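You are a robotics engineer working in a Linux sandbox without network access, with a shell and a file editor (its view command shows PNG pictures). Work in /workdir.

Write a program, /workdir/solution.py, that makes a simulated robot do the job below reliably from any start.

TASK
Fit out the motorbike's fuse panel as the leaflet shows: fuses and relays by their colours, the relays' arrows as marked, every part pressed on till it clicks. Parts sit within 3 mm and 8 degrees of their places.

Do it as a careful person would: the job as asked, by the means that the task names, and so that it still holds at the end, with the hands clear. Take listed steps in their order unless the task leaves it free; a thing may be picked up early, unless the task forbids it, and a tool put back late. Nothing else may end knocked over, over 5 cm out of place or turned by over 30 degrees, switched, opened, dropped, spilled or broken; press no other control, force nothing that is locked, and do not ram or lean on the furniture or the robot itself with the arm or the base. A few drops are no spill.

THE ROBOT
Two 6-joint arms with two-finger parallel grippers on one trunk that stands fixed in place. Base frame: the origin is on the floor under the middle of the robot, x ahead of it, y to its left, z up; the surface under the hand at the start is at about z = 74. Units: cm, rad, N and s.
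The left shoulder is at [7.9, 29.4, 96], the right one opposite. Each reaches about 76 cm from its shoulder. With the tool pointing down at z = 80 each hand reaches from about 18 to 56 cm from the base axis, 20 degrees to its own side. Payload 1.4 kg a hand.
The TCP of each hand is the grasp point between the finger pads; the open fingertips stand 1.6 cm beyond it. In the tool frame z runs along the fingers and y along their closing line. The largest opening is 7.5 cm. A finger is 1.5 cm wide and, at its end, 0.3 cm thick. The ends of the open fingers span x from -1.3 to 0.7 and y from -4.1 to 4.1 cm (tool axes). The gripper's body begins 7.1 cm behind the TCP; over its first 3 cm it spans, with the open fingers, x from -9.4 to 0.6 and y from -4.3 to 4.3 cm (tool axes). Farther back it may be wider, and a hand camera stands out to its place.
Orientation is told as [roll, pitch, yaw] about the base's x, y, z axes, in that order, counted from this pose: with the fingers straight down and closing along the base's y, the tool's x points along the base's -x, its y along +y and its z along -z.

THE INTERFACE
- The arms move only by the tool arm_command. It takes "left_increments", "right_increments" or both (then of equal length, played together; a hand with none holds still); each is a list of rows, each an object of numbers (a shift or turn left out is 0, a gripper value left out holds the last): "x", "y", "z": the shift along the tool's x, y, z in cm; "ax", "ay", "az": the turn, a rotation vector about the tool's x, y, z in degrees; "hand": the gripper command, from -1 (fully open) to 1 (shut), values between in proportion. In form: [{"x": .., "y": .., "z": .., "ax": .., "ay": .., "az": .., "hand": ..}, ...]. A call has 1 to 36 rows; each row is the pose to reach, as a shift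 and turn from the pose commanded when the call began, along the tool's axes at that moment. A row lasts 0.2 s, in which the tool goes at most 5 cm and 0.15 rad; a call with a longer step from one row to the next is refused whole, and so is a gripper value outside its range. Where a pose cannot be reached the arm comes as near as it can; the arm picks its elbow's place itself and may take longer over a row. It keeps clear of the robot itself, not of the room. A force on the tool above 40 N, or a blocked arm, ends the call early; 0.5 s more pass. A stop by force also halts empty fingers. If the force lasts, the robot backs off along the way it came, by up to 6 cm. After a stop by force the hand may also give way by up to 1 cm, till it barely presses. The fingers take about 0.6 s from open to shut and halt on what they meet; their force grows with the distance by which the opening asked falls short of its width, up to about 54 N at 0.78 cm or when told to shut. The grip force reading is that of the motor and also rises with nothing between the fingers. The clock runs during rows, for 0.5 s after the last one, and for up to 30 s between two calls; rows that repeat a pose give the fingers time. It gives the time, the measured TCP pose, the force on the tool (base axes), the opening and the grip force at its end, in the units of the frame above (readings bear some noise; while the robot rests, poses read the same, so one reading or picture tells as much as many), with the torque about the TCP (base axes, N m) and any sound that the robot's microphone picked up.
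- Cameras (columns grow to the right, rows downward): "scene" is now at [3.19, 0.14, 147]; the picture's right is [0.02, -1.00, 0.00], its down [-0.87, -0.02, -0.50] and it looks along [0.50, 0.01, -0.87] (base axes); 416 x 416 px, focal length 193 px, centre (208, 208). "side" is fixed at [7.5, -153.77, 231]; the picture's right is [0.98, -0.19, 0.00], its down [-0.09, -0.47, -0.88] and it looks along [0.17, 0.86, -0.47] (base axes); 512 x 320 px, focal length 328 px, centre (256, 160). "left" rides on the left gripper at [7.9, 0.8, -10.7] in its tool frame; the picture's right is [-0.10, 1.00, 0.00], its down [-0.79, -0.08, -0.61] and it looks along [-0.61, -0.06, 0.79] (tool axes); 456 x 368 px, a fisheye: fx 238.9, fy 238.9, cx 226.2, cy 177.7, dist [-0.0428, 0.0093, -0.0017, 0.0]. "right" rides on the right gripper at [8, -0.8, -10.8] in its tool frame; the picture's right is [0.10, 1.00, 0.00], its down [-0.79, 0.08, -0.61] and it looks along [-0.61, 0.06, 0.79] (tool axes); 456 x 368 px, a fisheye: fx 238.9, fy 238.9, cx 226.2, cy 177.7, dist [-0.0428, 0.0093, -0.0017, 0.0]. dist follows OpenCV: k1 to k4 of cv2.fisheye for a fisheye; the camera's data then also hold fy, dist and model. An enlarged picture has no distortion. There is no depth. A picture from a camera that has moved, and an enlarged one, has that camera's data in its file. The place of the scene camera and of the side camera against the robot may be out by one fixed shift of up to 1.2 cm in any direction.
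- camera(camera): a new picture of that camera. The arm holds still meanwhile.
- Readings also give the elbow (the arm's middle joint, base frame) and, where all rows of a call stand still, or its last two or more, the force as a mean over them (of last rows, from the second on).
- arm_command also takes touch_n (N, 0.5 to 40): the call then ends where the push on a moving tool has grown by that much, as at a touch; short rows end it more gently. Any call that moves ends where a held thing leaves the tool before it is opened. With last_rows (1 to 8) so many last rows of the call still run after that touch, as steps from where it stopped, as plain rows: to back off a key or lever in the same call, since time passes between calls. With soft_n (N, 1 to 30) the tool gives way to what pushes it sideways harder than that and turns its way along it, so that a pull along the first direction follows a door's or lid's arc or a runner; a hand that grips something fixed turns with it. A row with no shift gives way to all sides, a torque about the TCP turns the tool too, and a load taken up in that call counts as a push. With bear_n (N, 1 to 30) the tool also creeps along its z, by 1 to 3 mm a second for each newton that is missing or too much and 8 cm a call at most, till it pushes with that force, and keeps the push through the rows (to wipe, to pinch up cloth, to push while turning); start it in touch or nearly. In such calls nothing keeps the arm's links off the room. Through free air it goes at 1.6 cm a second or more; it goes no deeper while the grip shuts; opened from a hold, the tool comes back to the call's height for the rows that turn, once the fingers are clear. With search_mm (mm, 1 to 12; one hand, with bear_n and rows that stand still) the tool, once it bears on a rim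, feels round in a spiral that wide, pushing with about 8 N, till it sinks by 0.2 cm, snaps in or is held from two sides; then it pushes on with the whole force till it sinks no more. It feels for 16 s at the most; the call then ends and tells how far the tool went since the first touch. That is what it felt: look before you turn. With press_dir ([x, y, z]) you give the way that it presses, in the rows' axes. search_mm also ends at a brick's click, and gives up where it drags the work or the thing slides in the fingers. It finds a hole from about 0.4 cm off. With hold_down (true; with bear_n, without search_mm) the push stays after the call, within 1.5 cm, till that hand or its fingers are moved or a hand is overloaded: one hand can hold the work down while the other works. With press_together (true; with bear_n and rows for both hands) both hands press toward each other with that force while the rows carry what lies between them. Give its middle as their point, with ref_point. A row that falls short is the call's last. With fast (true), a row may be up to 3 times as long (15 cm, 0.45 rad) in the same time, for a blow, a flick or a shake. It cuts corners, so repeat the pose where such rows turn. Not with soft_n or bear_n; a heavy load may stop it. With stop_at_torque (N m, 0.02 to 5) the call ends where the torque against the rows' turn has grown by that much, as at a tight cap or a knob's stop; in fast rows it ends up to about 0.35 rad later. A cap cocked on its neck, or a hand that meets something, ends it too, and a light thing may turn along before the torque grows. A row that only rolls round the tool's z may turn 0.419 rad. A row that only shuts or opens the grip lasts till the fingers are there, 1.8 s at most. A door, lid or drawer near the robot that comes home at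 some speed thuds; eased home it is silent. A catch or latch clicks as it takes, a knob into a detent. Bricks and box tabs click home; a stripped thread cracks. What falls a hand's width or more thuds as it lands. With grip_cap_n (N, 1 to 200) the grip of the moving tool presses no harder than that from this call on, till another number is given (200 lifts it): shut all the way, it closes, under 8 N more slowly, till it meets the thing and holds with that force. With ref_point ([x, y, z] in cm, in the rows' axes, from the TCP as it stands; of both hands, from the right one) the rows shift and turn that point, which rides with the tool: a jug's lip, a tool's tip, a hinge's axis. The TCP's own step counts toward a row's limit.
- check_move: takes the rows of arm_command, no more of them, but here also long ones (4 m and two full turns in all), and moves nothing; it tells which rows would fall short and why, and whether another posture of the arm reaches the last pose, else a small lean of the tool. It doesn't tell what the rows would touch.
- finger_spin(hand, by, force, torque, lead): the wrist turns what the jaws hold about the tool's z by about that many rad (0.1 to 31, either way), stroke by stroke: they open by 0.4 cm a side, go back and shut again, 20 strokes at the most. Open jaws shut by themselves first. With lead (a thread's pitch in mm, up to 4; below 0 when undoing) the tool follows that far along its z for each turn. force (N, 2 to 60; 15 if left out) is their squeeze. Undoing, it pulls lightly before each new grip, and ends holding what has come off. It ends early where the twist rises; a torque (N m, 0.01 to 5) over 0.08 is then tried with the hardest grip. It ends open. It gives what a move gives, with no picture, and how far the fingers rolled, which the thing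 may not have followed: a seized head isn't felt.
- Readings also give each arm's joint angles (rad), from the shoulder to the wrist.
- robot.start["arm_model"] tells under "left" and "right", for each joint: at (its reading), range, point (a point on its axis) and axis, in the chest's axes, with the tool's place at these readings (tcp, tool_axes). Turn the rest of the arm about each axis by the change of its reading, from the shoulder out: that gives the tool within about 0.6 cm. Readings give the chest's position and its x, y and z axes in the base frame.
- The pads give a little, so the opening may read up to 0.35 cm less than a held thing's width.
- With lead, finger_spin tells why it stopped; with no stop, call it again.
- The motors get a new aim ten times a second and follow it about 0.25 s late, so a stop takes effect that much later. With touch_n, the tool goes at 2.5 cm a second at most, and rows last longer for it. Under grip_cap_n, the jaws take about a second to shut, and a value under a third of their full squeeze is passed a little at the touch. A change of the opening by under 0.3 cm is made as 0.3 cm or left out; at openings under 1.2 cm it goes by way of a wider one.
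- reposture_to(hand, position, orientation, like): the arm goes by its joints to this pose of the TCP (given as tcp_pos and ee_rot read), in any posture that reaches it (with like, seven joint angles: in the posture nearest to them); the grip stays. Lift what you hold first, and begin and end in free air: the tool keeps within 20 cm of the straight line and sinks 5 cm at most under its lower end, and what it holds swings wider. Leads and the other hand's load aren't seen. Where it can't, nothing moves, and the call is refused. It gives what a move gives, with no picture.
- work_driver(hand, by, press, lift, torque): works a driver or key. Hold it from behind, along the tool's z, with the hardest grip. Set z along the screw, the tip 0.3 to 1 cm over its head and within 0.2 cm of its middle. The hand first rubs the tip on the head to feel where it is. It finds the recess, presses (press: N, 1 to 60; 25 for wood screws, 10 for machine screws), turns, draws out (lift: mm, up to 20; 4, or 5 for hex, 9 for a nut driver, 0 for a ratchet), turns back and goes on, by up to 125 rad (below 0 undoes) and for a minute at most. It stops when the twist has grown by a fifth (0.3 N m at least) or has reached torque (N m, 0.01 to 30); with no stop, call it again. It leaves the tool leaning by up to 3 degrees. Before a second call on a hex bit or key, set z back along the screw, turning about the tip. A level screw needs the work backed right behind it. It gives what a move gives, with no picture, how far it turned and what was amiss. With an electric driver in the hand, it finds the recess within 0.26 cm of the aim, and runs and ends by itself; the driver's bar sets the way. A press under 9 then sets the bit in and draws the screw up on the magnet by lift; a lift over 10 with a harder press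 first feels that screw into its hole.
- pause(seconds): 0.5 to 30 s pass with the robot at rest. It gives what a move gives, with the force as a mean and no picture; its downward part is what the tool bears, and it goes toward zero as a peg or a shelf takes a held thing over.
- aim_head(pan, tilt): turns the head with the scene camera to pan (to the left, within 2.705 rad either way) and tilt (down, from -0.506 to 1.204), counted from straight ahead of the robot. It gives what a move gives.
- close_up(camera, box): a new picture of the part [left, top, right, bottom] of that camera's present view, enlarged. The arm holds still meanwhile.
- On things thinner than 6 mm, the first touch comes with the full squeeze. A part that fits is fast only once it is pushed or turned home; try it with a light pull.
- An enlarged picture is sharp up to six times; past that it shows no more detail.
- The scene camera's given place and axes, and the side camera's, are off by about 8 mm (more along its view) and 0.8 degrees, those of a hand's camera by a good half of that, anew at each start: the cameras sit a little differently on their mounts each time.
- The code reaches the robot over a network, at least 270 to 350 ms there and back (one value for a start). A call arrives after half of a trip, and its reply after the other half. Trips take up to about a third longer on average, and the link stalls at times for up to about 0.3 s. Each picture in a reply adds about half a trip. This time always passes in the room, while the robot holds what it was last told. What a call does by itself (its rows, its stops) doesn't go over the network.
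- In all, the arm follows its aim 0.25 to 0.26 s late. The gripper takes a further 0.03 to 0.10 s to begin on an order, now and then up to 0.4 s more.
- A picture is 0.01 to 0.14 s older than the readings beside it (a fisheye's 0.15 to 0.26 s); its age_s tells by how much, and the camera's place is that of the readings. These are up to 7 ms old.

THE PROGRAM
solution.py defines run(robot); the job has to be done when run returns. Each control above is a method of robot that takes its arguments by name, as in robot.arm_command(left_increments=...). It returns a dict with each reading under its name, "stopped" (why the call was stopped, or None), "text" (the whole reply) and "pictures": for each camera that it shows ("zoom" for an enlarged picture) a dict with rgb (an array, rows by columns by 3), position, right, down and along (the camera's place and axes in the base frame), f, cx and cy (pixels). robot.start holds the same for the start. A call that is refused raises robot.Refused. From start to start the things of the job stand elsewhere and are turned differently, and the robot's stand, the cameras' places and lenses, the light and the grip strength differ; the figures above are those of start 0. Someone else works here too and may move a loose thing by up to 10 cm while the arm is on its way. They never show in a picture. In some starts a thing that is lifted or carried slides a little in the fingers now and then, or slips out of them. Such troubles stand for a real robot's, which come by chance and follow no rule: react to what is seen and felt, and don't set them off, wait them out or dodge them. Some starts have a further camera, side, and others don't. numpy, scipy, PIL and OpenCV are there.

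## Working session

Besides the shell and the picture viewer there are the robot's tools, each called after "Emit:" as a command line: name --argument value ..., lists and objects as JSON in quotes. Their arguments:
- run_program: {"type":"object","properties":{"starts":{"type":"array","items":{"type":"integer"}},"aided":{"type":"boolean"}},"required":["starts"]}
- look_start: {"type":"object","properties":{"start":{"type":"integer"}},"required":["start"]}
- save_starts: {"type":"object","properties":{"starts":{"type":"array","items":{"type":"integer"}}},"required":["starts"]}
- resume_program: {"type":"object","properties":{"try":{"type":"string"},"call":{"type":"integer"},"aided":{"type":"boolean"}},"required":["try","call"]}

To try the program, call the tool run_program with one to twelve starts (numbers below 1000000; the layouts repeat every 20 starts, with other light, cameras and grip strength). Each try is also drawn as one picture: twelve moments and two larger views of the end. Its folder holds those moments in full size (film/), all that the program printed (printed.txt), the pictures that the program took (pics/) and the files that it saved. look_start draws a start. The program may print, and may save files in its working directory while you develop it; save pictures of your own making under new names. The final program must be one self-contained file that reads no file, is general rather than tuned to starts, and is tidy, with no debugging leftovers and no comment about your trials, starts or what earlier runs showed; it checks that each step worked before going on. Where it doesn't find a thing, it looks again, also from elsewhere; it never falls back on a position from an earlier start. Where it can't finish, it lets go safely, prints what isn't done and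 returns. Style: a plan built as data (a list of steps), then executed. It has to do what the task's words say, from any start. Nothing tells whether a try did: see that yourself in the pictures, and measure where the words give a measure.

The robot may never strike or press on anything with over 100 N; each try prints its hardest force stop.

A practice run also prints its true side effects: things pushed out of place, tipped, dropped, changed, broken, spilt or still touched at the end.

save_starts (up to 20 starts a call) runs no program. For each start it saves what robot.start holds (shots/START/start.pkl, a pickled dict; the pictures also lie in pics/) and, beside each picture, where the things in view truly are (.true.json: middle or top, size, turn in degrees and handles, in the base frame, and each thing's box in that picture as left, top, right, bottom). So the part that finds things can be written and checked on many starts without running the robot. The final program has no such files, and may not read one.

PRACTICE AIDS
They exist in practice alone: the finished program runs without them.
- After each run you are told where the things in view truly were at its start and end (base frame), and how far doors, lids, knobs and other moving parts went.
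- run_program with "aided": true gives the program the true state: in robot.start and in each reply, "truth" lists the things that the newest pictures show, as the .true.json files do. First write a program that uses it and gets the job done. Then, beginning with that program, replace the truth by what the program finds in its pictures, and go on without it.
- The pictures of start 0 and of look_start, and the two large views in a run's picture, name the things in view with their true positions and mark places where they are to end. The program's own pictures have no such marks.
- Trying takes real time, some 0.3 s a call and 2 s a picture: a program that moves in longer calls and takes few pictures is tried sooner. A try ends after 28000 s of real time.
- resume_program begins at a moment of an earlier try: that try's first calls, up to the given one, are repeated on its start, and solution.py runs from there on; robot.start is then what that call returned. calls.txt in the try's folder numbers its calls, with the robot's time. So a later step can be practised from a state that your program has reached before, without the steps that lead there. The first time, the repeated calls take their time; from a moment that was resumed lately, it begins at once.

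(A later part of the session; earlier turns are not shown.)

```bash
cd /workdir && cat src/i_plan.py
```

```text
# ---------------------------------------------------------------- choosing grasps and where the hands meet

def leaning(poses):
    """By how many degrees the fingers point away from straight down."""
    return np.degrees(np.arccos(-poses[..., 2, 2].clip(-1, 1)))


def jitter(rng, *counts):
    """Sets of random steps in six numbers, each set beginning with no step at all."""
    return rng.normal(size=(*counts, 6)) * (np.arange(counts[-1]) > 0)[:, None]


def by_width(widths, measure):
    """Apply measure(width, indices) to the grasps of each opening."""
    out = np.zeros(len(widths))
    for width in np.unique(widths):
        i = np.flatnonzero(widths == width)
        out[i] = measure(width, i)
    return out


def apart(hold, poses, widths, lenient=0.0):
    """The cost of a second hand's being at each of some grasps beside a hold, both opening a little.

    Hands that close along the same line need more room, since one could shut on the other's fingers.
    """
    _, G, width, _ = hold

    def gap(balls, T, other):
        hand = [(fingers_shape(other, PLAY), np.eye(4)), (WRIST, np.eye(4))]
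        return clearance(apply(T, balls[:, :3]), balls[:, 3], hand, 0.7)

    def measure(other, i):
        T = inv(G) @ poses[i]
        out = gap(hand_balls(other, PLAY, 0.5), T, width)
        free = out > 0
        out[free] = np.minimum(out[free], gap(hand_balls(width, PLAY, 0.5), inv(T[free]), other))
        return out

    poses, widths = np.array(poses), np.array(widths)
    wrists = apply(inv(G) @ poses, (-4.4, 0, -12))
    out, i = np.full(len(poses), -1.0), np.flatnonzero(norm(wrists - (-4.4, 0, -12), axis=1) > 8)
    out[i] = by_width(widths[i], lambda other, k: measure(other, i[k]))
    return 1.2 + 4 * shortfall(out + lenient - 0.25 * (poses[:, :3, 1] @ G[:3, 1]) ** 2, 0.12, 0.45)


class Planner(Surveyor):
    """Works out by which hands and grasps a part gets from where it is to its seat."""

    def stance(self, arm, poses, widths, things, away, least, floor):
        """The cost of the hand's being at each pose with its fingers nearly shut, and of its way out by away."""
        (q, margin), (back, margin2) = arm.reach(poses), arm.reach(away)
        cost = 1.5 * shortfall(np.minimum(margin, margin2), 0.05, 0.4)
        for angles, others, lo, hi in ((q, things[:1], floor, floor + 0.1), (q, things[1:], least, 1.0),
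                                       ((2 * q + back) / 3, things[1:], least, 0), (back, things[1:], 0.4, 0)):
            i = np.flatnonzero(np.isfinite(cost))
            gap = by_width(widths[i], lambda width, k: arm.room(angles[i[k]], others, hand_balls(width, 0, 0.5)))
            cost[i] += 1.5 * shortfall(gap, lo, max(hi, lo + 1e-3))
        return cost

    def picking(self, arm, part, grasps, widths, costs):
        """The cost of picking a part up by each of some grasps. Each grasp that has failed makes for more caution."""
        poses, caution = part.pose @ grasps, min(len(part.attempts), 2)
        lean = leaning(poses)
        cost = np.where(lean < 55, (lean / (22 if part.thin else 35)) ** 2 + costs * (1 + part.thin), np.inf)
        i = np.flatnonzero(np.isfinite(cost))
        cost[i] += self.stance(arm, poses[i], widths[i], self.things(but=part), poses[i] @ part.before(grasps[i], 2.5),
                               0.2 + 0.15 * caution, (-0.15 if part.thin else 0.3) + part.table)
        return (cost + self.misgivings(arm, part, poses)) * (1 + caution / 2)

    def misgivings(self, arm, part, poses):
        """The cost of poses for picking that leave the camera no sight of the part, or are like one that has failed."""
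        eyes = (poses @ shift(-1.5 * EZ) @ arm.eye)[:, :3, 3]
        return (2.0 * blocked(part.middle, unit(eyes - part.middle), 12, self.things(but=part)[2:])
                + sum(3 * smooth(degrees_between(T, poses), 40, 10) for T in part.attempts))

    def awkward(self, part):
        """A hold that gets a part out of a tight place, with less room and the fingers askew if need be, or None."""
        g, things, options = part.grasps, self.things(but=part), []
        below = (0.45 if part.thin else 0.2) - part.table
        for arm in self.arms:
            ways = g.ways
            for size in (1, 1, 0.7, 0.5, 0.3, 0.15, 0):
                G, widths, cost = g.at(ways)
                poses = part.pose @ G
                (q, margin), (back, margin2) = arm.reach(poses), arm.reach(poses @ part.before(G, 2.5))
                slack = 5 * np.minimum(margin, margin2) - 0.1
                cost = cost * (1 + part.thin) + (leaning(poses) / 40) ** 2 + np.where(leaning(poses) < 70, 0, np.inf)
                cost += self.misgivings(arm, part, poses)
                i = np.argsort(cost - 20 * np.minimum(slack, 0.2))[:700]
                opening = np.ceil(5 * part.opening(G[i]) - 0.4) / 5
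                for angles, others, more in ((q, things[:1], below), (q, things[1:], 0),
                                             ((2 * q + back) / 3, things[1:], 0.05), (back, things[1:], -0.1)):
                    gap = by_width(opening, lambda width, k: arm.room(angles[i[k]], others, hand_balls(width, 0, 0.3)))
                    slack[i] = np.minimum(slack[i], gap + more - 9 * (opening > OPENING - 0.6))
                cost += 20 * np.clip(0.45 - slack, 0, 0.5) ** 2 - 20 * np.minimum(slack - 0.05, 0)
                i = i[np.argsort(cost[i])][:25]
                ways = (ways[i, None] + jitter(self.rng, 25, 24) * size * (0, 10, 0.1, 0.1, 7, 7)).reshape(-1, 6)
            k = i[0]
            log('awkward', arm.name, cost[k], slack[k], ways[0], leaning(poses[k]))  # dbg
            options += [(cost[k], Hold(arm, G[k], widths[k], None))] if slack[k] > 0 and np.isfinite(cost[k]) else []
        return min(options, key=lambda option: option[0], default=(0, None))[1]

    def placing(self, arm, part, grasps, widths, least=0.3):
        """The cost of seating a part that is held by each of some grasps, and the best of its twins for that.

        A fuse that is pinched by its narrow sides tips over when it is pressed.
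        """
        lean = leaning(grasps)
        i = np.flatnonzero(lean < 50)
        costs = np.full((len(part.twins), len(grasps)), np.inf)
        for cost, twin in zip(costs, part.twins):
            poses = part.seat @ twin @ grasps[i]
            cost[i] = (lean[i] / 25) ** 2 + self.stance(arm, poses, widths[i], self.things(but=part),
                                                        shift((part.entry + 4) * EZ) @ poses, least, 0) / 2
        return costs.min(0) + 6 * part.thin * grasps[:, 0, 1] ** 2, part.twins[costs.argmin(0)]

    def placing_as_held(self, part):
        arm, G, width, _ = part.hold
        costs, twins = self.placing(arm, part, G[None], np.array([width]), 0.05)
        return costs[0], twins[0]

    def resting(self, part):
        """A pose of the tool that lays a held part on a free stretch of the table, from where it can be fitted."""
        arm, count = part.hand, 6000
        places = self.rng.uniform((-20, -20, 0), (12, 30, 0), (count, 3))
        rests = self.rng.choice(part.rests, count) @ self.rng.choice(part.twins, count)
        poses = shift(places) @ turn(EZ, self.rng.uniform(0, 360, count)) @ rests @ shift(-part.shape.middle)
        corners, poses = apply(poses, part.corners), poses @ inv(part.belief.T)
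        balls = hand_balls(arm.width + 2 * PLAY, 0, 0.5)
        lowest, hand = corners[..., 2].min(1), (apply(poses, balls[:, :3])[..., 2] - balls[:, 3]).min(1) - 0.1
        lift = shift(-np.minimum(lowest, hand)[:, None] * EZ)
        poses, corners, drop = lift @ poses, apply(lift, corners), np.maximum(lowest - hand, 0)
        cost = (shortfall(1.5 - drop, 0, 1.5) + drop + (np.abs(rests[:, 2, 2]) > 0.5) + poses[:, 2, 2]
                + 2 * shortfall(clearance(corners, np.zeros(corners.shape[1]), self.things()[1:], 4), 1, 4)
                + norm(places - (-10, 0, 0), axis=1) / 15 + shortfall(arm.reach(poses)[1], 0.05, 0.3))
        i = np.argsort(cost)[:300]
        cost[i] += self.stance(arm, poses[i], np.full(len(i), arm.width), self.things(),
                               shift(4 * EZ) @ poses[i], 0.5, -0.1)
        options, held = [], part.belief
        for k in [k for k in i[np.argsort(cost[i])] if np.isfinite(cost[k])][:40:4]:
            part.hand, part.belief = None, held.moved(left=poses[k])
            options.append((cost[k] + min(self.chain(part)[0], 20), k))
            part.hand, part.belief = arm, held
            if options[-1][0] < cost[k] + 6:
                break
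        if not options:
            raise Trouble(f'there is no room to lay the {part.name} down')
        log('resting', part.name, np.array(options).T[0], (poses[min(options)[1]] @ held.T)[:3, 2:].T.ravel(), drop[min(options)[1]])  # dbg
        return poses[min(options)[1]]

    def meeting(self, part, hold, following):
        """A pose for a part, low over the table, at which one hand can leave its hold and the other come to its own."""
        rng = np.random.default_rng(part.handlings)
        poses = pose(Rotation.random(5000, rng).as_matrix(), rng.uniform((-18, -14, 10), (-2, 14, 26), (5000, 3)))
        things, giver, taker = self.things(but=part), hold.arm, following.arm
        stops = [(h.arm, h.grasp @ shift(-back * EZ)) for back in (0, 6) for h in (hold, following)]
        for size in (0.25, 0.12, 0):
            angles, margins = zip(*(arm.reach(poses @ T) for arm, T in stops))
            a, b = angles[:2]
            cost = (shortfall(np.array(margins), 0.06, 0.5).sum(0) + poses[:, 2, 3] / 15
                    + norm(poses[:, :2, 3] - (-11, 2), axis=1) / 25 + 0.1 * np.abs(a - giver.q).max(1))
            i = np.argsort(cost)[:min(60, np.isfinite(cost).sum())]
            for (arm, _), q in zip(stops, angles):
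                cost[i] += shortfall(arm.room(q[i], things, hand_balls(3.5)), 2.0, 3.0)
            i = [k for k in i[np.argsort(cost[i])][:12] if np.isfinite(cost[k])
                 and taker.room(b[k], giver.things(a[k])[2:], hand_balls(3.5)) > 1.5
                 and giver.room(a[k], taker.things(b[k])[2:], hand_balls(3.5)) > 1.5]
            if not i:
                return None
            steps = jitter(rng, len(i), 60) * size * (10, 10, 10, 1, 1, 1)
            best, poses = poses[i[0]], (poses[i, None] @ twist(steps)).reshape(-1, 4, 4)
        return best

    def chains(self, part, breadth):
        """Lists of holds that lead to the seat, each with its cost, the cheapest first."""
        g = part.grasps
        last = {arm: self.placing(arm, part, g.poses, g.widths)[0] + 2 * g.costs for arm in self.arms}
        if part.hand:
            starts, options = [(0.0, part.hold)], [(self.placing_as_held(part)[0], [part.hold])]
        else:
            starts, options = [], []
            for arm in self.arms:
                cost = self.picking(arm, part, g.poses, g.widths, g.costs)
                k = np.argmin(cost + last[arm])
                options.append((cost[k] + last[arm][k], [g.by(arm, k)]))
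                starts += [(cost[k], g.by(arm, k)) for k in g.best(cost, 45 * breadth)]
        for arm in self.arms:
            takers = g.best(last[arm], 150 * breadth if part.hand else 40 * breadth)
            options += [(cost + total, [hold, g.by(arm, k)]) for cost, hold in starts if hold.arm is not arm
                        for total, k in self.passes(g, hold, takers, last[arm])]
        if min(cost for cost, _ in options) > 5:
            options += self.detours(g, starts, last, breadth)
        return sorted((option for option in options if np.isfinite(option[0])), key=lambda option: option[0])

    @staticmethod
    def passes(g, hold, takers, ahead):
        """The two best of some grasps to take a part over from a hold, each with its cost and that which lies ahead."""
        cost = ahead[takers] + apart(hold, g.poses[takers], g.widths[takers])
        return [(cost[k], takers[k]) for k in np.argsort(cost)[:2] if np.isfinite(cost[k])]

    def detours(self, g, starts, last, breadth):
        """Chains in which the other hand holds the part for a while and gives it back."""
        options, middles = [], np.flatnonzero(g.ways[:, 1] % (90 if breadth == 1 else 45) == 0)
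        for arm in self.arms:
            sources = [start for start in starts if start[1].arm is arm][:25 * breadth]
            ahead, then = np.full(len(g.poses), np.inf), np.zeros(len(g.poses), int)
            for k in g.best(last[arm], 16 * breadth) if sources else []:
                cost = last[arm][k] + apart(g.by(arm, k), g.poses[middles], g.widths[middles]) + g.costs[middles]
                better = cost < ahead[middles]
                ahead[middles[better]], then[middles[better]] = cost[better], k
            takers = g.best(ahead, 80 * breadth)
            options += [(cost + total, [hold, g.by(self.other(arm), k), g.by(arm, then[k])])
                        for cost, hold in sources for total, k in self.passes(g, hold, takers, ahead)]
        return options

    def polish(self, part, cost, holds):
        """Shift each hold of a chain a little to where it costs the least."""
        holds = list(holds)
        for size, j in itertools.product((1, 0.7, 0.4), [j for j, hold in enumerate(holds) if hold.way is not None]):
            arm, ways = holds[j].arm, holds[j].way + jitter(self.rng, 50) * size * (0, 8, 0.1, 0.1, 0, 0)
            ways[:, 2] = ways[:, 2].clip(0.3, 0.95)
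            G, widths, own = part.grasps.at(ways)
            costs = sum(apart(other, G, widths) for other in holds[max(j - 1, 0):j] + holds[j + 1:j + 2])
            costs = costs + (self.picking(arm, part, G, widths, own) if j == 0 else own if j < len(holds) - 1 else 0)
            if j == len(holds) - 1:
                costs = costs + self.placing(arm, part, G, widths)[0] + 2 * own
            k = costs.argmin()
            if np.isfinite(costs[0]):
                cost, holds[j] = cost + costs[k] - costs[0], Hold(arm, G[k], widths[k], ways[k])
        return cost, holds

    def chain(self, part, breadth=1):
        """The cost and the list of the best holds that lead to the seat and for which the hands can meet."""
        def possible(option):
            return all(self.meeting(part, *pair) is not None for pair in zip(option[1], option[1][1:]))

        found = list(itertools.islice(filter(possible, self.chains(part, breadth)[:14 * breadth]), 3))
        found = sorted(found + [self.polish(part, *option) for option in found], key=lambda option: option[0])
        cost, holds = next(filter(possible, found), (np.inf, []))
        log('chain', part.name, cost, [(h[0].name, (np.round(h[1][:3, 2], 1) + 0).tolist(), (np.round(h[1][:3, 1], 1) + 0).tolist(), np.round(apply(h[1], (0.11, 0, TIP)), 1).tolist()) for h in holds], [round(float(apart(a, [b.grasp], [b.width])[0]), 1) for a, b in zip(holds, holds[1:])])  # dbg
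        return cost, holds

    def holds(self, part):
        """The holds by which to go on with a part; a lone first one if it has to be got into the open.

        There are none if a held part had better be laid down, or a lying one cannot be grasped.
        """
        if part.hand and self.placing_as_held(part)[0] < 4 and part.handlings < 7:
            return [part.hold]
        cost, holds = self.chain(part)
        if cost > 8:
            cost, holds = min((cost, holds), self.chain(part, 3), key=lambda chain: chain[0])
        if part.hand:
            return [] if part.handlings > 4 or cost > 8 + 2 * part.layings else holds
        return holds or [hold for hold in [self.awkward(part)] if hold]
```

```bash
cd /workdir && cat src/j_skills.py src/k_run.py
```

```text
# ---------------------------------------------------------------- picking, passing on and pressing home

GIVE = 0.02  # cm by which an arm bends under each newton without its readings showing it
HARDEST = 36
TRIES = 10
TRIES = 7  # dbg


class Fitter(Planner):
    """Does the work, and checks each step by eye, ear or feel."""

    pops = 0

    @staticmethod
    def track(view, part, hand, radius, least):
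        """Fit a held part in a view, given a belief about the hand's pose, and correct how it is held.

        The part may have slid between the pads. Gives its pose, or None if it scores less than the least.
        """
        placed, pads = hand.moved(right=part.belief.T), inv(part.belief.T) @ shift(0.5 * EZ)

        def trial(cm, degrees, start=None):
            doubt = part.belief.cov + spread((cm, cm / 15, cm), (0.4, degrees, 0.4), pads)
            return *placed.moved(more=doubt).after(view, part.shape, radius, start=start), doubt

        belief, fit, doubt = trial(0.1, 2)
        if fit.score < 0.5:
            turned = placed.T @ pads @ turn(EY, np.arange(-60, 61, 5)) @ inv(pads)
            trials = [trial(0.5, 20, T) for _, T in candidates(view, part.shape, turned, 1.0, 6, 80)]
            best = max(trials, key=lambda other: other[1].evidence)
            log('  slid?', fit.score, best[1].score, int(fit.length), int(best[1].length))  # dbg
            if best[1].score > fit.score + 0.06:
                belief, fit, doubt = best
        log('track', part.name, fit.score, int(fit.length), deg(inv(placed.T) @ belief.T)); show('track', view, (part.shape, fit.T))  # dbg
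        if fit.score < least:
            return None
        share = doubt @ inv(doubt + placed.cov)
        part.belief = Belief(part.belief.T @ twist(share @ untwist(inv(placed.T) @ belief.T)),
                             doubt - share @ (doubt + placed.cov - belief.cov) @ share.T)
        return belief.T

    def inspect(self, part):
        """Measure with a hand's own camera how it holds a part."""
        arm = part.hand
        if not part.gripped:
            raise Trouble(f'the {part.name} has slipped out')
        view = arm.view(part.middle, part.shape.span + 1.0).seen_from(arm.pose)
        if self.track(view, part, Belief(np.eye(4), np.zeros((6, 6))), 0.4, 0.2) is None:
            raise Trouble(f'the {part.name} is not made out in the {arm.name} hand')
        if part.round:
            spun = [part.belief.moved(right=T, more=spread(0.02, (0.2, 0.2, 8))).after(view, part.shape, 0.1)
                    for T in turn(EZ, np.arange(0, 161, 20))]
            belief, fit = max(spun, key=lambda trial: trial[1].score)
            log('  spun?', spun[0][1].score, fit.score, deg(inv(part.belief.T) @ belief.T)[5])  # dbg
            part.belief = belief if fit.score > spun[0][1].score + 0.025 else part.belief
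        part.read_arrow(view)

    @staticmethod
    def take(arm, part, T, width):
        """Check that the fingers have shut on a part that was at the pose T, and note it as square between them."""
        log('shut', arm.name, arm.width, width, np.array(arm.reading('contact_force')))  # dbg
        if not (0.5 * width if part.thin else width - 0.4) < arm.width < width + 0.25:
            raise Trouble(f'the {arm.name} hand missed the {part.name}')
        held, middle = inv(arm.pose) @ T, part.shape.middle.copy()
        across = np.eye(3)[np.abs(held[1, :3]).argmax()] * np.sign(held[1, :3])
        if across[2]:
            middle[2] = part.shape.high[2] - arm.width / 2 - 0.04
        elif part.round:
            across = unit(held[1, :3] * (1, 1, 0))
        square = pose(Rotation.align_vectors([EY], [held[:3, :3] @ across])[0].as_matrix())
        middle = apply(held, middle)
        held = shift(middle * (1, 0, 1)) @ square @ shift(-middle) @ held
        part.belief = Belief(held, spread((0.12, 0.03, 0.12), (1.0, 3, 1.0), inv(held) @ shift(0.5 * EZ)))
        if part.hand:
            part.hand.held = None
        part.hand, part.width, part.clicked, arm.held = arm, arm.width, False, part

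    @staticmethod
    def release(part):
        arm = part.hand
        part.belief = Belief(part.seat if part.seated else part.pose, spread(0.3, 3))
        part.hand, part.handlings, arm.held = None, 0, None
        arm.ease()
        arm.withdraw(shift(5 * EZ) @ arm.pose)

    def pick(self, part, hold):
        """Pick a part up from where it lies; for a flat one the fingertips go down till they touch what it lies on."""
        arm, G, width, _ = hold
        self.park(self.other(arm))
        start, opening = part.pose, part.opening(G)
        room = arm.room(arm.reach(start @ G)[0], self.things(but=part)[1:], hand_balls(opening))
        arm.grip(max(opening + 2 * np.clip(room / 2, 0.15, 0.7), 1.3))
        self.go(arm, start @ G @ part.before(G, 2.5))
        for gap, radius, within in ((2.5, 0.7, 0.3), (0.6, 0.3, 0.08)):
            arm.settle(self.aim(part, start, G) @ part.before(G, gap), within)
            self.look(arm, part, radius)
        T = self.aim(part, start, G)
        part.attempts.append(T)
        arm.settle(T @ part.before(G, 0.3))
        touch = max(arm.force[2], 0) + 5
        arm.slide(T, 0.7)
        flat = part.thin and apply(T, TIP * EZ)[2] < part.bottom + 0.55
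        for deeper in (0, 0.15, 0.3, 0.45, 0.6) if flat else (0, 0):
            if arm.force[2] < touch:
                arm.settle(shift(-deeper * EZ) @ T, 0.06, tries=1)
        log('settled', deg(inv(T) @ arm.pose), np.array(arm.reading('contact_force')))  # dbg
        arm.grip(0)
        self.take(arm, part, part.pose, width)
        arm.withdraw(shift(4 * EZ) @ arm.pose)
        self.inspect(part)
        part.handlings, part.attempts = 0, []

    @staticmethod
    def aim(part, planned, G):
        """The tool's pose for a grasp that was planned when the part was believed at another pose."""
        turns = turn(EZ, np.arange(4) * 90) if part.arrow is not None else np.eye(4)[None]
        poses = part.pose @ turns
        return poses[np.argmin(degrees_between(planned, poses))] @ G

    def pass_on(self, part, hold):
        """Hand a part to the other hand, which takes it by the given hold.

        Its camera tells distance least well, so after shutting on nothing it tries further along the line of sight.
        """
        taker, H, width, _ = hold
        giver, place = part.hand, self.meeting(part, part.hold, hold)
        self.park(taker)
        self.go(giver, place @ part.hold.grasp)
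        self.inspect(part)
        taker.ease(width)
        self.go(taker, self.aim(part, place, H) @ part.before(H, 3.5))
        other = Belief(giver.pose, spread(0.4, 1.2))
        for gap, radius in ((1.8, 0.8), (0.5, 0.3), (0.3, 0.2)):
            other = self.sight_hands(part, taker, other, radius)
            G = inv(part.pose) @ self.aim(part, place, H)
            if not np.isfinite(apart(part.hold, [G], [width], 0.03)):
                raise Trouble(f'the {part.name} has slid in the {giver.name} hand')
            T = other.T @ part.belief.T @ G
            taker.settle(T @ part.before(H, gap), 0.25 * gap)
        for further in shift(np.outer((0, 0.3, 0.6), unit(apply(T, TIP * EZ) - (T @ taker.eye)[:3, 3]))):
            taker.slide(further @ T, 0.5)
            taker.settle(further @ T, 0.06, tries=2)
            log('settled', deg(inv(further @ T) @ taker.pose), np.array(taker.reading('contact_force')))  # dbg
            before = giver.pose
            taker.grip(0)
            if taker.width > 0.2:
                break
            taker.ease(width)
        self.take(taker, part, further @ other.T @ inv(before) @ part.pose, width)
        part.handlings += 1
        giver.ease()
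        giver.withdraw(giver.pose @ shift(-6 * EZ))
        self.inspect(part)
        self.park(giver)

    def sight_hands(self, part, taker, other, radius):
        """Refine, by the cameras of both hands, the belief of where the giving one is for the taking one."""
        giver, fingers = part.hand, fingers_shape(taker.width)
        tips = other.moved(more=spread(0.03, 0.1)).inverse().moved(right=taker.pose)
        view = giver.view(apply(giver.pose @ tips.T, (-0.7, 0, -0.5)), 3.5 + radius, [(part.shape, part.pose)])
        view = view.seen_from(giver.pose)
        after, fit = tips.after(view, fingers, radius)
        log('tips', fit.score, int(fit.length), deg(inv(tips.T) @ after.T)); show('tips', view, (fingers, fit.T))  # dbg
        found = fit.score > 0.45 and fit.length > 200
        other = (after if found else tips).moved(right=inv(taker.pose)).inverse()
        view = taker.view(apply(other.T @ part.belief.T, part.shape.middle), part.shape.span + radius + 0.6,
                          [(fingers_shape(giver.width), other.T)])
        seen = self.track(view, part, other, radius, 0.35 if found else 0.25)
        if seen is None and not found:
            raise Trouble(f'the hands do not see each other to pass the {part.name}')
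        return other if seen is None else Belief(seen @ inv(part.belief.T), other.cov)

    def lay_down(self, part):
        """Put a held part on a free stretch of the table."""
        arm, T = part.hand, self.resting(part)
        self.park(self.other(arm))
        self.go(arm, shift(4 * EZ) @ T)
        arm.slide(T, 0.7)
        part.layings += 1
        self.release(part)

    def socket(self, arm, part, least=0.35):
        """A view of a part's socket, told against the panel that it shows, and where the panel seems to the arm."""
        X = part.seat[:3, 3]
        seated = [(p.shape, p.pose) for p in self.parts.values() if p.seated and p is not part]
        view = arm.view(X, 4.5 + part.shape.span, seated + self.other(arm).things() + [(part.shape, part.pose)])
        fit = best_fit(view, PANEL, np.eye(4), spread(0.3, 1, shift(X)), 0.5, spacing=9)
        log('socket', arm.name, fit.score, int(fit.length), apply(fit.T, X) - X, deg(fit.T)[3:]); show('socket', view, (PANEL, fit.T))  # dbg
        if fit.score < least:
            raise Trouble(f'the {arm.name} camera does not make out the socket')
        view = view.seen_from(fit.T)
        return view.but(screens=view.screens[:2] + seated + [(PANEL, np.eye(4))]), fit.T

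    def gauge(self, part, helper):
        """Where a held part is against the panel, and whether a helping hand's camera has seen that from the side."""
        arm, seen = part.hand, None
        view, panel = self.socket(arm, part)
        self.track(view.seen_from(inv(panel) @ arm.pose), part, Belief(np.eye(4), np.zeros((6, 6))), 0.3, 0.4)
        tool = Belief(inv(panel) @ arm.pose, spread((0.07, 0.03, 0.1), 0.4))
        if helper:
            with contextlib.suppress(Trouble):
                view = self.socket(helper, part, 0.5)[0]
                view.screens.append((fingers_shape(arm.width), tool.T))
                seen = self.track(view, part, tool, 0.3 + 0.15 * part.shape.span, 0.42)
        log('gauge', (tool.T @ part.belief.T if seen is None else seen)[:3, 3] - part.seat[:3, 3], seen is not None)  # dbg
        return (tool.T @ part.belief.T, False) if seen is None else (seen, True)

    def watch(self, part, swing):
        """Bring the free hand to where it sees a held part from so many degrees off the closing line, if it can."""
        arm = part.hand
        across = np.outer((1, -1), apply(turn(EZ, swing), unit(arm.pose[:3, 1] * (1, 1, 0)))) + 0.55 * EZ
        with contextlib.suppress(Trouble):
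            return self.stand(part.seat[:3, 3] + part.entry * EZ, [self.other(arm)], across, (22, 28, 35), part, arm)

    def line_up(self, part, seat):
        """Bring a held part to just over its socket, and give the tool's pose at which it will be home."""
        arm, sightings = part.hand, 0
        swings = [] if part.clear and not part.presses else [-35, 35, 0]
        helper = self.watch(part, swings.pop()) if swings else None
        for rounds in range(1, 6):
            T, seen = self.gauge(part, helper)
            if not np.isfinite(self.placing_as_held(part)[0]):
                raise Trouble(f'the {part.name} has slid in the {arm.name} hand')
            home, off = seat @ inv(T) @ arm.pose, norm((T - seat)[:2, 3])
            sightings += seen
            last = rounds == 5 or rounds > 1 and off < 0.25 and (sightings > 1 or not seen and not swings)
            gap, within = (0.2, 0.07) if last else (0.4, 0.1)
            arm.settle(shift((part.entry + gap) * EZ) @ home, within, part.belief.T[:3, 3])
            if last:
                return home
            if not seen and swings:
                helper = self.watch(part, swings.pop()) or helper

    def press(self, arm, home, rim):
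        """Push the tool down toward a pose till there is a click, giving way to the side once in touch, and ease off.

        The push also ends at the hardest force, or at a lesser one while the tool is still higher than the rim.
        Tells whether there was a click.
        """
        lag, clicks, pops = inv(arm.read) @ arm.command, self.link.clicks, self.link.pops
        for _ in range(30):
            T, force = arm.pose, arm.force
            left = T[2, 3] - home[2, 3] + GIVE * max(force[2], 0)
            log('  press', deg(T @ inv(home))[3:], (T - home)[:3, 3], left, force, arm.width)  # dbg
            if self.link.clicks > clicks or force[2] > (13 if left > rim else HARDEST) or left < -1.8:
                break
            aside = 0.6 * (home - T)[:2, 3] if force[2] < 5 else 0.04 * force[:2]
            down = 0.45 if 5 < force[2] < 28 and left < rim else 0.22
            try:
                arm.slide(pose(rot(0.5 * untwist(home @ inv(T))[3:]) @ T[:3, :3], T[:3, 3] + (*aside, -down)))
            except Trouble:
                lag = inv(arm.read) @ shift(0.25 * EZ) @ arm.read
                break
        for _ in range(2):
            arm.step(inv(arm.command) @ shift(GIVE * max(arm.force[2], 0) * EZ) @ arm.read @ lag, 0.5)
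        log('  eased', deg(inv(home) @ arm.pose), arm.force, 'snap' * (self.link.clicks > clicks))  # dbg
        return self.link.clicks > clicks and self.link.pops == pops

    def insert(self, part):
        """Bring a held part over its socket and press it in."""
        arm, seat = part.hand, part.seat @ self.placing_as_held(part)[1]
        self.park(self.other(arm))
        self.go(arm, shift((part.entry + 4) * EZ) @ seat @ part.hold.grasp)
        arm.slide(shift((part.entry + 1.6) * EZ) @ seat @ part.hold.grasp)
        before = part.belief.T
        self.inspect(part)
        if degrees_between(before, part.belief.T) > 10 or not part.arrow_known:
            raise Trouble(f'the {part.name} is not held as it should be')
        home = self.line_up(part, seat)
        self.park(self.other(arm))
        checkpoint(self, 'hover ' + part.name)  # dbg
        part.seated = part.clicked = self.press(arm, home, part.entry + 0.2)
        part.presses += 1
        sunk = part.entry + home[2, 3] - arm.pose[2, 3]
        if not part.clicked and (sunk < -0.3 or part.presses % 2 and (part.thin or sunk < 0.5)):
            arm.withdraw(shift(2.0 * EZ) @ arm.pose)
            raise Trouble(f'the {part.name} did not find its socket')
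        self.release(part)
        self.check(arm, part)

    def check(self, arm, part, highest=np.inf):
        """See whether a part stands in its socket. It is seated if it has also clicked and is not too high."""
        arm.grip(6)
        view, doubt = self.socket(arm, part)[0], spread((0.08, 0.08, 0.6), 3)
        fit = max((Fit(view, part.shape, part.seat, doubt, 7, shift(z * EZ) @ part.seat, 4)
                   for z in np.arange(0, part.entry + 0.3, 0.2)), key=lambda fit: fit.score)
        off = untwist(inv(part.seat) @ fit.T)
        log('check', part.name, fit.score, int(fit.length), deg(inv(part.seat) @ fit.T), part.clicked); show('check', view, (part.shape, fit.T))  # dbg
        there = fit.length < 60 or fit.score > 0.25 and norm(off[:2]) < 0.35 and norm(off[3:]) < 0.2
        part.seated = part.clicked and there and off[2] < highest
        part.entered = there and not part.seated
        part.belief = Belief(part.seat if part.seated else fit.T, spread(0.1, 1))

    def press_home(self, part):
        """Press on a part that stands in its socket, with shut fingertips."""
        turns = aimed(*(self.rng.uniform(lo, hi, 400) for lo, hi in ((-180, 180), (0, 30), (-180, 180))))
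        poses = part.seat @ shift(part.shape.high[2] * EZ) @ turns @ shift(-np.array([FINGER[0, 1:3].mean(), 0, TIP]))
        costs = np.array([self.stance(arm, poses, np.zeros(400), self.things(but=part), shift(4 * EZ) @ poses, 0.2, 0)
                          + 15 * (1 + poses[:, 2, 2]) + 2 * np.abs(poses[:, 1, 1]) for arm in self.arms])
        a, k = np.unravel_index(costs.argmin(), costs.shape)
        arm, part.entered = self.arms[a], False
        self.park(self.other(arm))
        arm.grip(0)
        self.go(arm, shift((part.entry + 3) * EZ) @ poses[k])
        home = self.socket(arm, part)[1] @ poses[k]
        arm.settle(shift((part.entry + 0.4) * EZ) @ home, 0.05, TIP * EZ)
        part.seated = part.clicked = self.press(arm, home, part.entry + 1) or part.clicked
        arm.withdraw(shift(5 * EZ) @ arm.pose)
        self.check(arm, part)
        part.entered = False

    def advance(self, part):
        """Take a part one step nearer to its seat."""
        if part.entered:
            return self.press_home(part)
        if not part.hand:
            self.locate(part)
            self.examine(part)
        holds = self.holds(part)
        if not holds and part.hand:
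            self.lay_down(part)
        elif not holds:
            raise Trouble(f'the {part.name} cannot be grasped as it lies')
        elif not part.hand:
            self.pick(part, holds[0])
        elif len(holds) > 1:
            self.pass_on(part, holds[1])
        else:
            self.insert(part)

    def recover(self):
        """After a trouble, note what has been dropped, get the hands out of tight places and look at what they hold."""
        for arm in sorted(self.arms, key=lambda arm: arm.held is not None):
            if arm.held and not arm.held.gripped:
                arm.held.hand = arm.held.belief = arm.held = None
            if arm.room(arm.q, self.things(arm)) < 2:
                if not arm.held:
                    arm.ease()
                arm.slide(shift(3 * EZ) @ arm.pose if arm.held else arm.pose @ shift(-5 * EZ), 0.8)
            if arm.held:
                with contextlib.suppress(Trouble):
                    self.inspect(arm.held)

    def fit(self, name):
        """Get a part into its seat, trying again after troubles, and then put back whatever has popped out."""
        part, trouble, troubles = self.parts[name], None, 0
        for _ in range(40):
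            try:
                if trouble:
                    self.recover()
                trouble = None
                if part.seated:
                    break
                self.advance(part)
            except TROUBLES as error:
                log('TROUBLE', error, '' if isinstance(error, Trouble) else 'CRASH ' + __import__('traceback').format_exc())  # dbg
                trouble, troubles, part.handlings = error, troubles + 1, part.handlings + 1
                if troubles > TRIES:
                    raise
        else:
            raise Trouble(f'the {name} does not click')
        log('SEATED', name); checkpoint(self, name)  # dbg
        if self.link.pops > self.pops:
            self.review()

    def review(self):
        """Look at every seated part, and fit those again that have come loose."""
        self.pops = self.link.pops
        fitted = [part for part in self.parts.values() if part.seated]
        for part in fitted:
            with contextlib.suppress(Trouble):
                self.check(self.stand(part.middle, self.arms, EZ - 0.8 * EX, but=part), part, 0.3)
        for part in fitted:
            if not part.seated:
                self.fit(part.name)

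    def ready(self, side):
        self.calibrate(self.arms[side == 'right'])

    def let_go(self):
        """Lay down what is still held and take the hands away."""
        self.recover()
        for arm in self.arms:
            if arm.held:
                self.lay_down(arm.held)
        self.park(*self.arms)


# ---------------------------------------------------------------- the job

# The steps in the leaflet's order: what is done, and the skill that does it with its arguments.
PLAN = [('find the panel', Fitter.find_panel, ()),
        ('find the loose things', Fitter.survey, ()),
        ('calibrate the left arm', Fitter.ready, ('left',)),
        ('calibrate the right arm', Fitter.ready, ('right',))]
PLAN += [(f'fit the {name}', Fitter.fit, (name,))
         for name in ('blue relay', 'white relay', 'flasher can', 'ignition unit',
                      'yellow fuse', 'green fuse', 'red fuse', 'blue fuse', 'lid')]


def run(robot):
    fitter, steps = Fitter(robot), list(PLAN)
    return dev_run(fitter, steps)  # dbg
    try:
        while steps:
            _, skill, arguments = steps[0]
            skill(fitter, *arguments)
            steps.pop(0)
    except TROUBLES as trouble:
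        print(f'Stopped because {trouble}. Not done: {", ".join(step[0] for step in steps)}.')
    try:
        fitter.let_go()
    except TROUBLES as trouble:
        print(f'The hands are not clear because {trouble}.')
```

```bash
cd /workdir && cat src/g_bench.py; cat x_res.py; cat lg.sh; cat picsat.py
```

```text
# ---------------------------------------------------------------- the bench as the cameras find it

TABLE_HEIGHT = 74
TABLE = Shape([box((0, 0, -10), (300, 300, 20), 'hidden')])
SHELF = Shape([box((4.5, 0, 84.5), (25, 88, 5), 'hidden'), box((-2, 0, 120), (14, 14, 66), 'hidden')])


def balance(view, T):
    """The gains that make the panel's white and grey fittings neutral."""
    rgb, solid, _ = view.patches(PANEL, T, 120)
    grey = np.median(rgb[np.isin(PANEL.paint[solid], (PAINT['grey'], PAINT['white']))], 0)
    return grey.mean() / grey


class Bench:
    """Knows where the robot, the panel and the loose things are."""

    def __init__(self, robot):
        self.link = Link(robot)
        self.arms = [Arm(self.link, 'left'), Arm(self.link, 'right')]
        self.parts = make_parts()
        self.ground = [(TABLE, shift((TABLE_HEIGHT + 10) * EZ)), (SHELF, np.eye(4))]
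        self.fixtures, self.head, self.lens, self.gains = {}, None, None, 1.0
        self.rng = np.random.default_rng(0)

    def other(self, arm):
        return self.arms[arm is self.arms[0]]

    def things(self, arm=None, but=None, nor=None):
        """What an arm has to keep clear of, or with no arm named all that is on the table, but for up to two parts."""
        parts = [p for p in self.parts.values()
                 if p.belief and p not in (but, nor) and (not p.hand or arm and p.hand is not arm)]
        return (self.ground + list(self.fixtures.values())
                + [(p.shape, p.pose) for p in parts] + (self.other(arm).things() if arm else []))

    def go(self, arm, T):
        """Take a hand to a pose by a clear way."""
        q, margin = arm.reach(T)
        if margin < 0:
            raise Trouble(f'the {arm.name} arm cannot reach its aim')
        arm.follow(arm.route(q, self.things(arm)), 2.5 if arm.held else 4.0)

    def park(self, *arms):
        for arm in arms:
            q = joints(shift((20, 26 * arm.side, 5)) @ aimed(50 * arm.side))
            if np.abs(arm.q - q).max() > 0.15:
                arm.follow(arm.route(q, self.things(arm)), 2.5 if arm.held else 4.0)

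    def overview(self, points):
        """The head camera's view of some points, put together from close-ups."""
        X = apply(inv(self.head), points)
        u = np.clip(X[:, :2] / X[:, 2:] * self.lens['f'] + (self.lens['cx'], self.lens['cy']), 0, len(self.lens['rgb']))
        lo, hi = u.min(0), u.max(0)
        width, height = hi - lo
        count = int(np.ceil(width / height - 0.3))
        half = max(height / 2, width / count / 2) + 1
        centres = np.linspace(lo[0] + half, hi[0] - half, count) if count > 1 else [lo[0] + width / 2]
        pictures = [self.link.close_up('scene', (x, lo[1] + height / 2), half) for x in centres]
        views = [View(picture, self.head, self.gains) for picture in pictures]
        whole = views[0]
        for view in views[1:]:
            scale = whole.f / view.f
            place = np.c_[np.eye(2) * scale, whole.c - view.c * scale]
            size = np.array([int(place[0, 2] + view.size[0] * scale), whole.size[1]])
            rgb = cv2.warpAffine(view.rgb, place, size.tolist(), borderMode=cv2.BORDER_REPLICATE)
            rgb[:, :whole.size[0] - 2] = whole.rgb[:, :-2]
            whole = whole.but(rgb=rgb, size=size)
        return whole

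    def find_panel(self):
        """Find the panel with the head camera and make its frame the world's."""
        self.park(*self.arms)
        for pan, tilt, centre in ((0.08, 1.0, (50, 7)), (0.4, 1.0, (45, 30)), (-0.3, 1.0, (45, -18))):
            self.link.call('aim_head', pan=pan, tilt=tilt)
            self.lens = self.link.call('camera', camera='scene')['pictures']['scene']
            self.head, around = camera_pose(self.lens), shift((*centre, TABLE_HEIGHT))
            view = self.overview(apply(around, level(SQUARE * 28, 0)))
            doubt = spread((5, 5, 1.2), (1, 1, 6))
            guesses = candidates(view, PANEL, around @ turn(EZ, np.arange(-24, 25, 6)), 20, 3, 80)
            T = max((Fit(view, PANEL, T, doubt, 8) for _, T in guesses), key=lambda fit: fit.score).T
            view = self.overview(apply(T, PANEL.points))
            fit = best_fit(view, PANEL, T, doubt, 1.0)
            log('panel', fit.score, deg(fit.T)); show('panel', view, (PANEL, fit.T))  # dbg
            if fit.score > 0.4:
                self.gains, world = balance(view, fit.T), inv(fit.T)
                self.head = world @ self.head
                self.ground = [(TABLE, np.eye(4)), (SHELF, world), (PANEL, np.eye(4))]
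                for arm in self.arms:
                    arm.base = world @ arm.shoulder
                return
        raise Trouble('the fuse panel is not in view')

    def sight_panel(self, arm, radius):
        """Fit the panel in a picture of a hand's camera and let the arm learn from it."""
        view = arm.view(PANEL.middle, 12 + radius / 2, self.things(arm)[3:])
        doubt = spread(radius, 1.5 * radius)
        guesses = candidates(view, PANEL, turn(EZ, radius * np.array([-1.2, 0, 1.2])), radius, 2, 90)
        fits = [Fit(view, PANEL, T, doubt, 26, spacing=9) for _, T in [*guesses, (0, np.eye(4))]]
        fit = max(fits, key=lambda fit: fit.score)
        log('sight', arm.name, np.array([f.score for f in fits]), deg(fit.T)); show('sight', view, (PANEL, fit.T))  # dbg
        if fit.score > 0.45:
            if not arm.sightings:
                arm.gains = balance(view, fit.T)
            arm.learn(view, fit)

    def sight_fingers(self, arm):
        """Find where the hand's camera sits against its fingers."""
        belief = Belief(np.eye(4), spread(0.5, 0.6, arm.mount))
        for width, radius in ((5.0, 1.2), (1.5, 0.5)):
            arm.grip(width)
            view = arm.view(apply(arm.pose, (-1.5, 0, -1)), 5).but(camera=arm.eye, screens=[])
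            belief, fit = belief.after(view, fingers_shape(arm.width), radius, 0.01, 0.1)
            log('fingers', arm.name, fit.score, deg(belief.T)); show('fingers', view, (fingers_shape(arm.width), fit.T))  # dbg
            if fit.score < 0.3:
                return False
        arm.eye = inv(belief.T) @ arm.eye
        arm.errors[18:] = untwist(belief.T)
        return True

    def calibrate(self, arm):
        """Learn an arm's errors from pictures of its fingers and of the panel."""
        self.park(self.other(arm))
        rng = np.random.default_rng(1)
        turns = aimed(rng.uniform(-130, 130, 1500), rng.uniform(0, 75, 1500), rng.uniform(-180, 180, 1500))
        poses = arm.standpoints(PANEL.middle, 27, turns, 0.35)
        q, margin = arm.reach(poses)
        q = q[(margin > 0.15) & (poses[:, 2, 3] > 13) & ((poses @ arm.eye)[:, 2, 2] < -0.55)]
        q = q[arm.room(q, [(shape, shift(4 * EZ - 3 * EX) @ T) for shape, T in self.things(arm)]) > 2.5]
        chosen = [q[np.argmax((arm.frames(q)[:, 6] @ arm.eye)[:, 2, 3])]]
        while len(chosen) < 8:
            chosen.append(q[np.argmax(norm((q[:, None] - chosen) * (2, 2, 1.5, 1, 1, 0.6), axis=2).min(1))])
        for spot in ((-12, 8 * arm.side, 16), (-16, 20, 16), (-10, -14, 18), (-16, 0, 22)):
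            self.go(arm, shift(spot) @ aimed(-20 * arm.side, 15, -25 * arm.side))
            if self.sight_fingers(arm):
                break
        else:
            raise Trouble(f'the {arm.name} camera does not make out its fingers')
        while chosen:
            q = chosen.pop(np.argmin(np.abs(arm.q - chosen).max(1)) if arm.sightings else 0)
            arm.follow(arm.route(q, self.things(arm)))
            self.link.call('pause', seconds=0.5)
            self.sight_panel(arm, (5.0, 3.0, 2.0)[min(len(arm.sightings), 2)])
        if len(arm.sightings) < 5:
            raise Trouble(f'the {arm.name} camera does not make out the panel')


CASES={48:('039',499,['yellow fuse']),44:('039',510,['yellow fuse']),42:('039',501,['yellow fuse']),50:('039',325,['flasher can'])}
def run(robot):
    import glob
    s=start_number(); r,call,names=CASES[s]
    b=resumed(robot,glob.glob('/workdir/runs/%s_start%d/ck_%03d_*.pkl'%(r,s,call))[0])
    fresh=make_parts()
    for a in b.arms: a.trail=getattr(a,'trail',[])
    for k,p in b.parts.items():
        for key,val in vars(fresh[k]).items():
            if not hasattr(p,key): setattr(p,key,val)
    dev_run(b,[('fit the '+n,Fitter.fit,(n,)) for n in names])
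#!/bin/bash
# lg.sh run start [pattern]
f=$(ls -d /workdir/runs/$1_start$2)/log.txt
grep -E "${3:-.}" $f | sed -E 's/^\[ *[0-9]+ +([0-9]+) t *[0-9]+\]/\1/; s/  +/ /g; s/\[ /[/g; s/ \]/]/g; s/([ [-])0\./\1./g' | cut -c1-${W:-190}
"""picsat.py RUN START call tagregex n : names of the last n pictures logged up to that call (pictures and log lines pair up by order)"""
import sys,re,glob
def pics(run,s,call,tag,n):
    d='/workdir/runs/%s_start%s'%(run,s); out=[]
    for t in tag.split('|'):
        fs=sorted(glob.glob(d+'/d*_%s.jpg'%t)); k=sum(1 for l in open(d+'/log.txt') if (m:=re.match(r'\[ *\d+ +(\d+) t *\d+\] %s '%t,l)) and int(m[1])<=int(call))
        out+=fs[:k]
    return sorted(out)[-int(n):]
if __name__=='__main__': print(' '.join(pics(*sys.argv[1:])))
```

```bash
cd /workdir && W=230 ./lg.sh 044 68 | awk '$1>=515' | grep -vE "press \[|arrow" | head -90
```

```text
515 socket left .71 1956 [-.19 -.11 .16] [-.68 -1.23 -.44]
515 check ignition unit .84 758 [.09 .04 .03 .7 1.03 .86] True
515 SEATED ignition unit
515 checkpoint ignition unit
515 ===== fit the yellow fuse
518 leaflet 82.68 [16.2 . . . . -1.3] -1.0
521 identify yellow fuse .88 [.93 .36 .03]
522 identify red fuse .79 [.85 .52 -.03]
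525 identify yellow fuse .79 [.93 .36 .]
525 confirm yellow fuse [.82 .53 .82 .54] [-10.67 27.13 .5] [.93 .36 .01]
525 chain yellow fuse 7.08 [('left', [.0, 1.0, .0], [-1.0, .0, .0], [.0, .3, 1.0]), ('right', [.3, .0, 1.0], [.0, 1.0, .0], [1.0, .0, .1]), ('left', [.3, .0, -1.0], [.0, 1.0, .0], [-.5, .0, .8])] [1.2, 1.3]
528 look yellow fuse .82 937 1.0 [-10.68 27.3 .49] [-.16 .01 .05 .25 -.29 .07]
531 look yellow fuse .75 1221 1.0 [-10.68 27.3 .49] [. . . .23 .04 -.16]
538 settled [-.11 .03 .17 -.01 -.17 -.09] [4.9 -.2 9.5]
539 shut left 1.73 1.87 [3. .3 8.8]
541 track yellow fuse .69 923 [-.01 .12 -.06 .22 .09 .01]
541 chain yellow fuse 6.29 [('left', [.0, 1.0, .0], [-1.0, .0, .0], [.0, .3, 1.2]), ('right', [.1, .0, 1.0], [.0, 1.0, .0], [1.2, .0, .2]), ('left', [.2, .0, -1.0], [.0, 1.0, .0], [-.4, .0, .8])] [1.2, 1.3]
543 track yellow fuse .67 872 [. .03 .02 .57 .01 -.1]
546 tips .68 640 [.06 .33 -.32 1.53 .43 -.97]
547 track yellow fuse .73 771 [.07 -.04 .07 -1.15 -.15 -.71]
549 tips .79 738 [-.06 -.01 .04 -1.5 .24 .18]
550 track yellow fuse .64 1002 [.03 .13 .07 .74 -.19 -.12]
553 tips .78 703 [-.02 .11 .02 -.14 .2 .3]
554 track yellow fuse .68 1047 [. -.01 .01 .12 .04 .45]
562 settled [.02 .03 .03 -.26 -.09 -.02] [.9 .5 .5]
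563 shut right .41 .5 [.6 1.9 1.4]
566 track yellow fuse .55 410 [-.08 -.02 -.14 .29 -.01 .27]
567 chain yellow fuse 3.6 [('right', [.1, .0, 1.0], [.0, 1.0, .0], [1.2, .0, .4]), ('left', [.1, .0, -1.0], [.0, 1.0, .0], [-.9, .0, .8])] [1.2]
569 track yellow fuse .51 403 [.03 -. -.07 .23 .34 -.]
572 tips .68 838 [-.04 .28 -. .44 .49 -.71]
573 track yellow fuse .66 703 [-.18 .07 .18 -.55 -1.37 .26]
575 tips .68 764 [-.04 .05 -.13 -.14 .43 -.07]
576 track yellow fuse .63 852 [-.19 .05 .09 -. -.5 -.01]
578 tips .71 682 [.03 .01 -.03 -.13 .11 -.07]
579 track yellow fuse .61 865 [. .03 .01 .26 -.33 .09]
581 settled [-.01 .04 -.02 -.03 -.2 -.08] [3.1 1.7 .]
586 settled [-.04 -.08 .04 .13 -.13 .42] [.5 .7 .1]
591 settled [-. -. .05 -.15 .07 -.18] [-.7 .9 .6]
593 shut left 1.3 .5 [.1 -.8 .]
593 TROUBLE the left hand missed the yellow fuse 
596 track yellow fuse .51 412 [.2 -.01 -.04 . 2.03 .16]
596 chain yellow fuse 3.41 [('right', [.1, .0, 1.0], [.0, 1.0, .0], [1.3, -.0, .4]), ('left', [.2, .0, -1.0], [.0, 1.0, .0], [-.9, .0, .7])] [1.2]
599 track yellow fuse .53 406 [.02 -.01 -.01 .13 .39 .11]
602 tips .69 797 [.02 .25 .04 -.09 .93 -.53]
603 track yellow fuse .65 653 [-.27 .1 .29 .11 -1.31 .06]
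605 tips .64 768 [-. .05 -.02 -.13 .27 .05]
606 track yellow fuse .61 887 [-.23 .05 .24 -.15 -1.14 -.26]
608 tips .69 625 [-.01 .02 -.09 .03 .14 .14]
609 track yellow fuse .57 910 [-.18 .03 .09 -.14 -.69 -.22]
612 settled [-.04 -. -.01 -.07 .01 -.09] [.6 -.6 -1.5]
617 settled [.03 -.03 .03 .02 -.07 .24] [. .6 .7]
621 settled [-.02 -.01 -. -.02 -. -.11] [-2.7 -.4 1.7]
623 shut left 1.3 .5 [2.1 .3 -.8]
623 TROUBLE the left hand missed the yellow fuse 
626 track yellow fuse .54 426 [.32 -.02 -.08 .06 3.67 .43]
626 chain yellow fuse 2.75 [('right', [.1, .0, 1.0], [.0, 1.0, .0], [1.4, -.0, .1]), ('left', [.1, .0, -1.0], [.0, 1.0, .0], [-.5, .0, .7])] [1.3]
629 slid? .46 .46 418 418
629 track yellow fuse .46 418 [.09 -.01 -.15 .06 -.21 .12]
632 tips .67 1007 [.07 .47 -.24 .68 1.02 -.86]
633 track yellow fuse .66 609 [-.25 .07 .2 .16 -.81 -.24]
635 tips .69 796 [-.05 .04 -.05 -.13 .2 .04]
636 track yellow fuse .6 881 [-.16 .03 .12 .08 -.79 -.23]
638 tips .72 735 [-.05 .02 -.05 -.09 .06 -.02]
639 track yellow fuse .62 834 [-.04 .02 -.01 .4 -.27 -.05]
644 settled [-.03 .05 -.01 .02 -.19 -.34] [-.1 -.3 -1.2]
649 settled [-.14 -.04 .02 .28 -.13 .18] [.4 .9 1.3]
652 settled [.04 -.02 -.04 -.26 -.03 .19] [-1.1 .1 1.2]
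654 shut left 1.3 .5 [.9 .3 1.2]
654 TROUBLE the left hand missed the yellow fuse 
657 track yellow fuse .51 412 [.29 -.02 -.13 .15 1.8 .17]
657 chain yellow fuse 3.04 [('right', [.1, .0, 1.0], [.0, 1.0, .0], [1.4, -.0, .2]), ('left', [.1, .0, -1.0], [.0, 1.0, .0], [-.7, .0, .7])] [1.2]
660 track yellow fuse .51 409 [.08 -.01 -.11 .09 .25 .2]
663 tips .74 815 [.16 -.1 -.16 .46 .12 -1.04]
664 track yellow fuse .7 638 [.03 .1 -.36 .54 -.82 -.01]
666 tips .72 800 [. -.01 .03 -.28 .09 -.09]
667 track yellow fuse .71 758 [.14 .02 -.21 .06 .72 -.14]
667 TROUBLE the yellow fuse has slid in the right hand 
670 track yellow fuse .53 405 [.02 -.01 .15 .01 1.91 .22]
670 chain yellow fuse 4.09 [('right', [.1, .0, 1.0], [.0, 1.0, .0], [1.2, -.0, .6]), ('left', [.2, .0, -1.0], [.0, 1.0, .0], [-1.2, .0, .7])] [1.3]
670 chain yellow fuse 4.29 [('right', [.0, -.1, 1.0], [-1.0, .0, .0], [-.0, -.1, .7]), ('left', [-.2, .0, -1.0], [.0, -1.0, .0], [.2, -.0, .7])] [1.9]
670 resting yellow fuse [4.65] [-. . -1. -13.63 -3.85 1.25] .0
678 leaflet 83.19 [16.2 . . . . -1.3] -1.0
681 identify yellow fuse .66 [.35 -.21 .91]
682 stand fuse stand .88 [.25 .02 . -. . -.01]
685 identify yellow fuse .59 [.05 .02 1.]
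685 leaning .58 [.05 .02 1.]
685 confirm yellow fuse [.34 .3 .52 .59] [-13.53 -3.36 1.2] [.01 . -1.]
685 chain yellow fuse inf [] []
685 chain yellow fuse 5.56 [('right', [.0, .0, 1.0], [.0, -1.0, .0], [-1.4, .0, .7]), ('left', [-.2, .0, -1.0], [.0, -1.0, .0], [.9, -.0, .8])] [1.2]
689 look yellow fuse .62 1167 .9 [-13.58 -3.61 1.23] [-.09 -.25 -.03 -.34 .32 .2]
```

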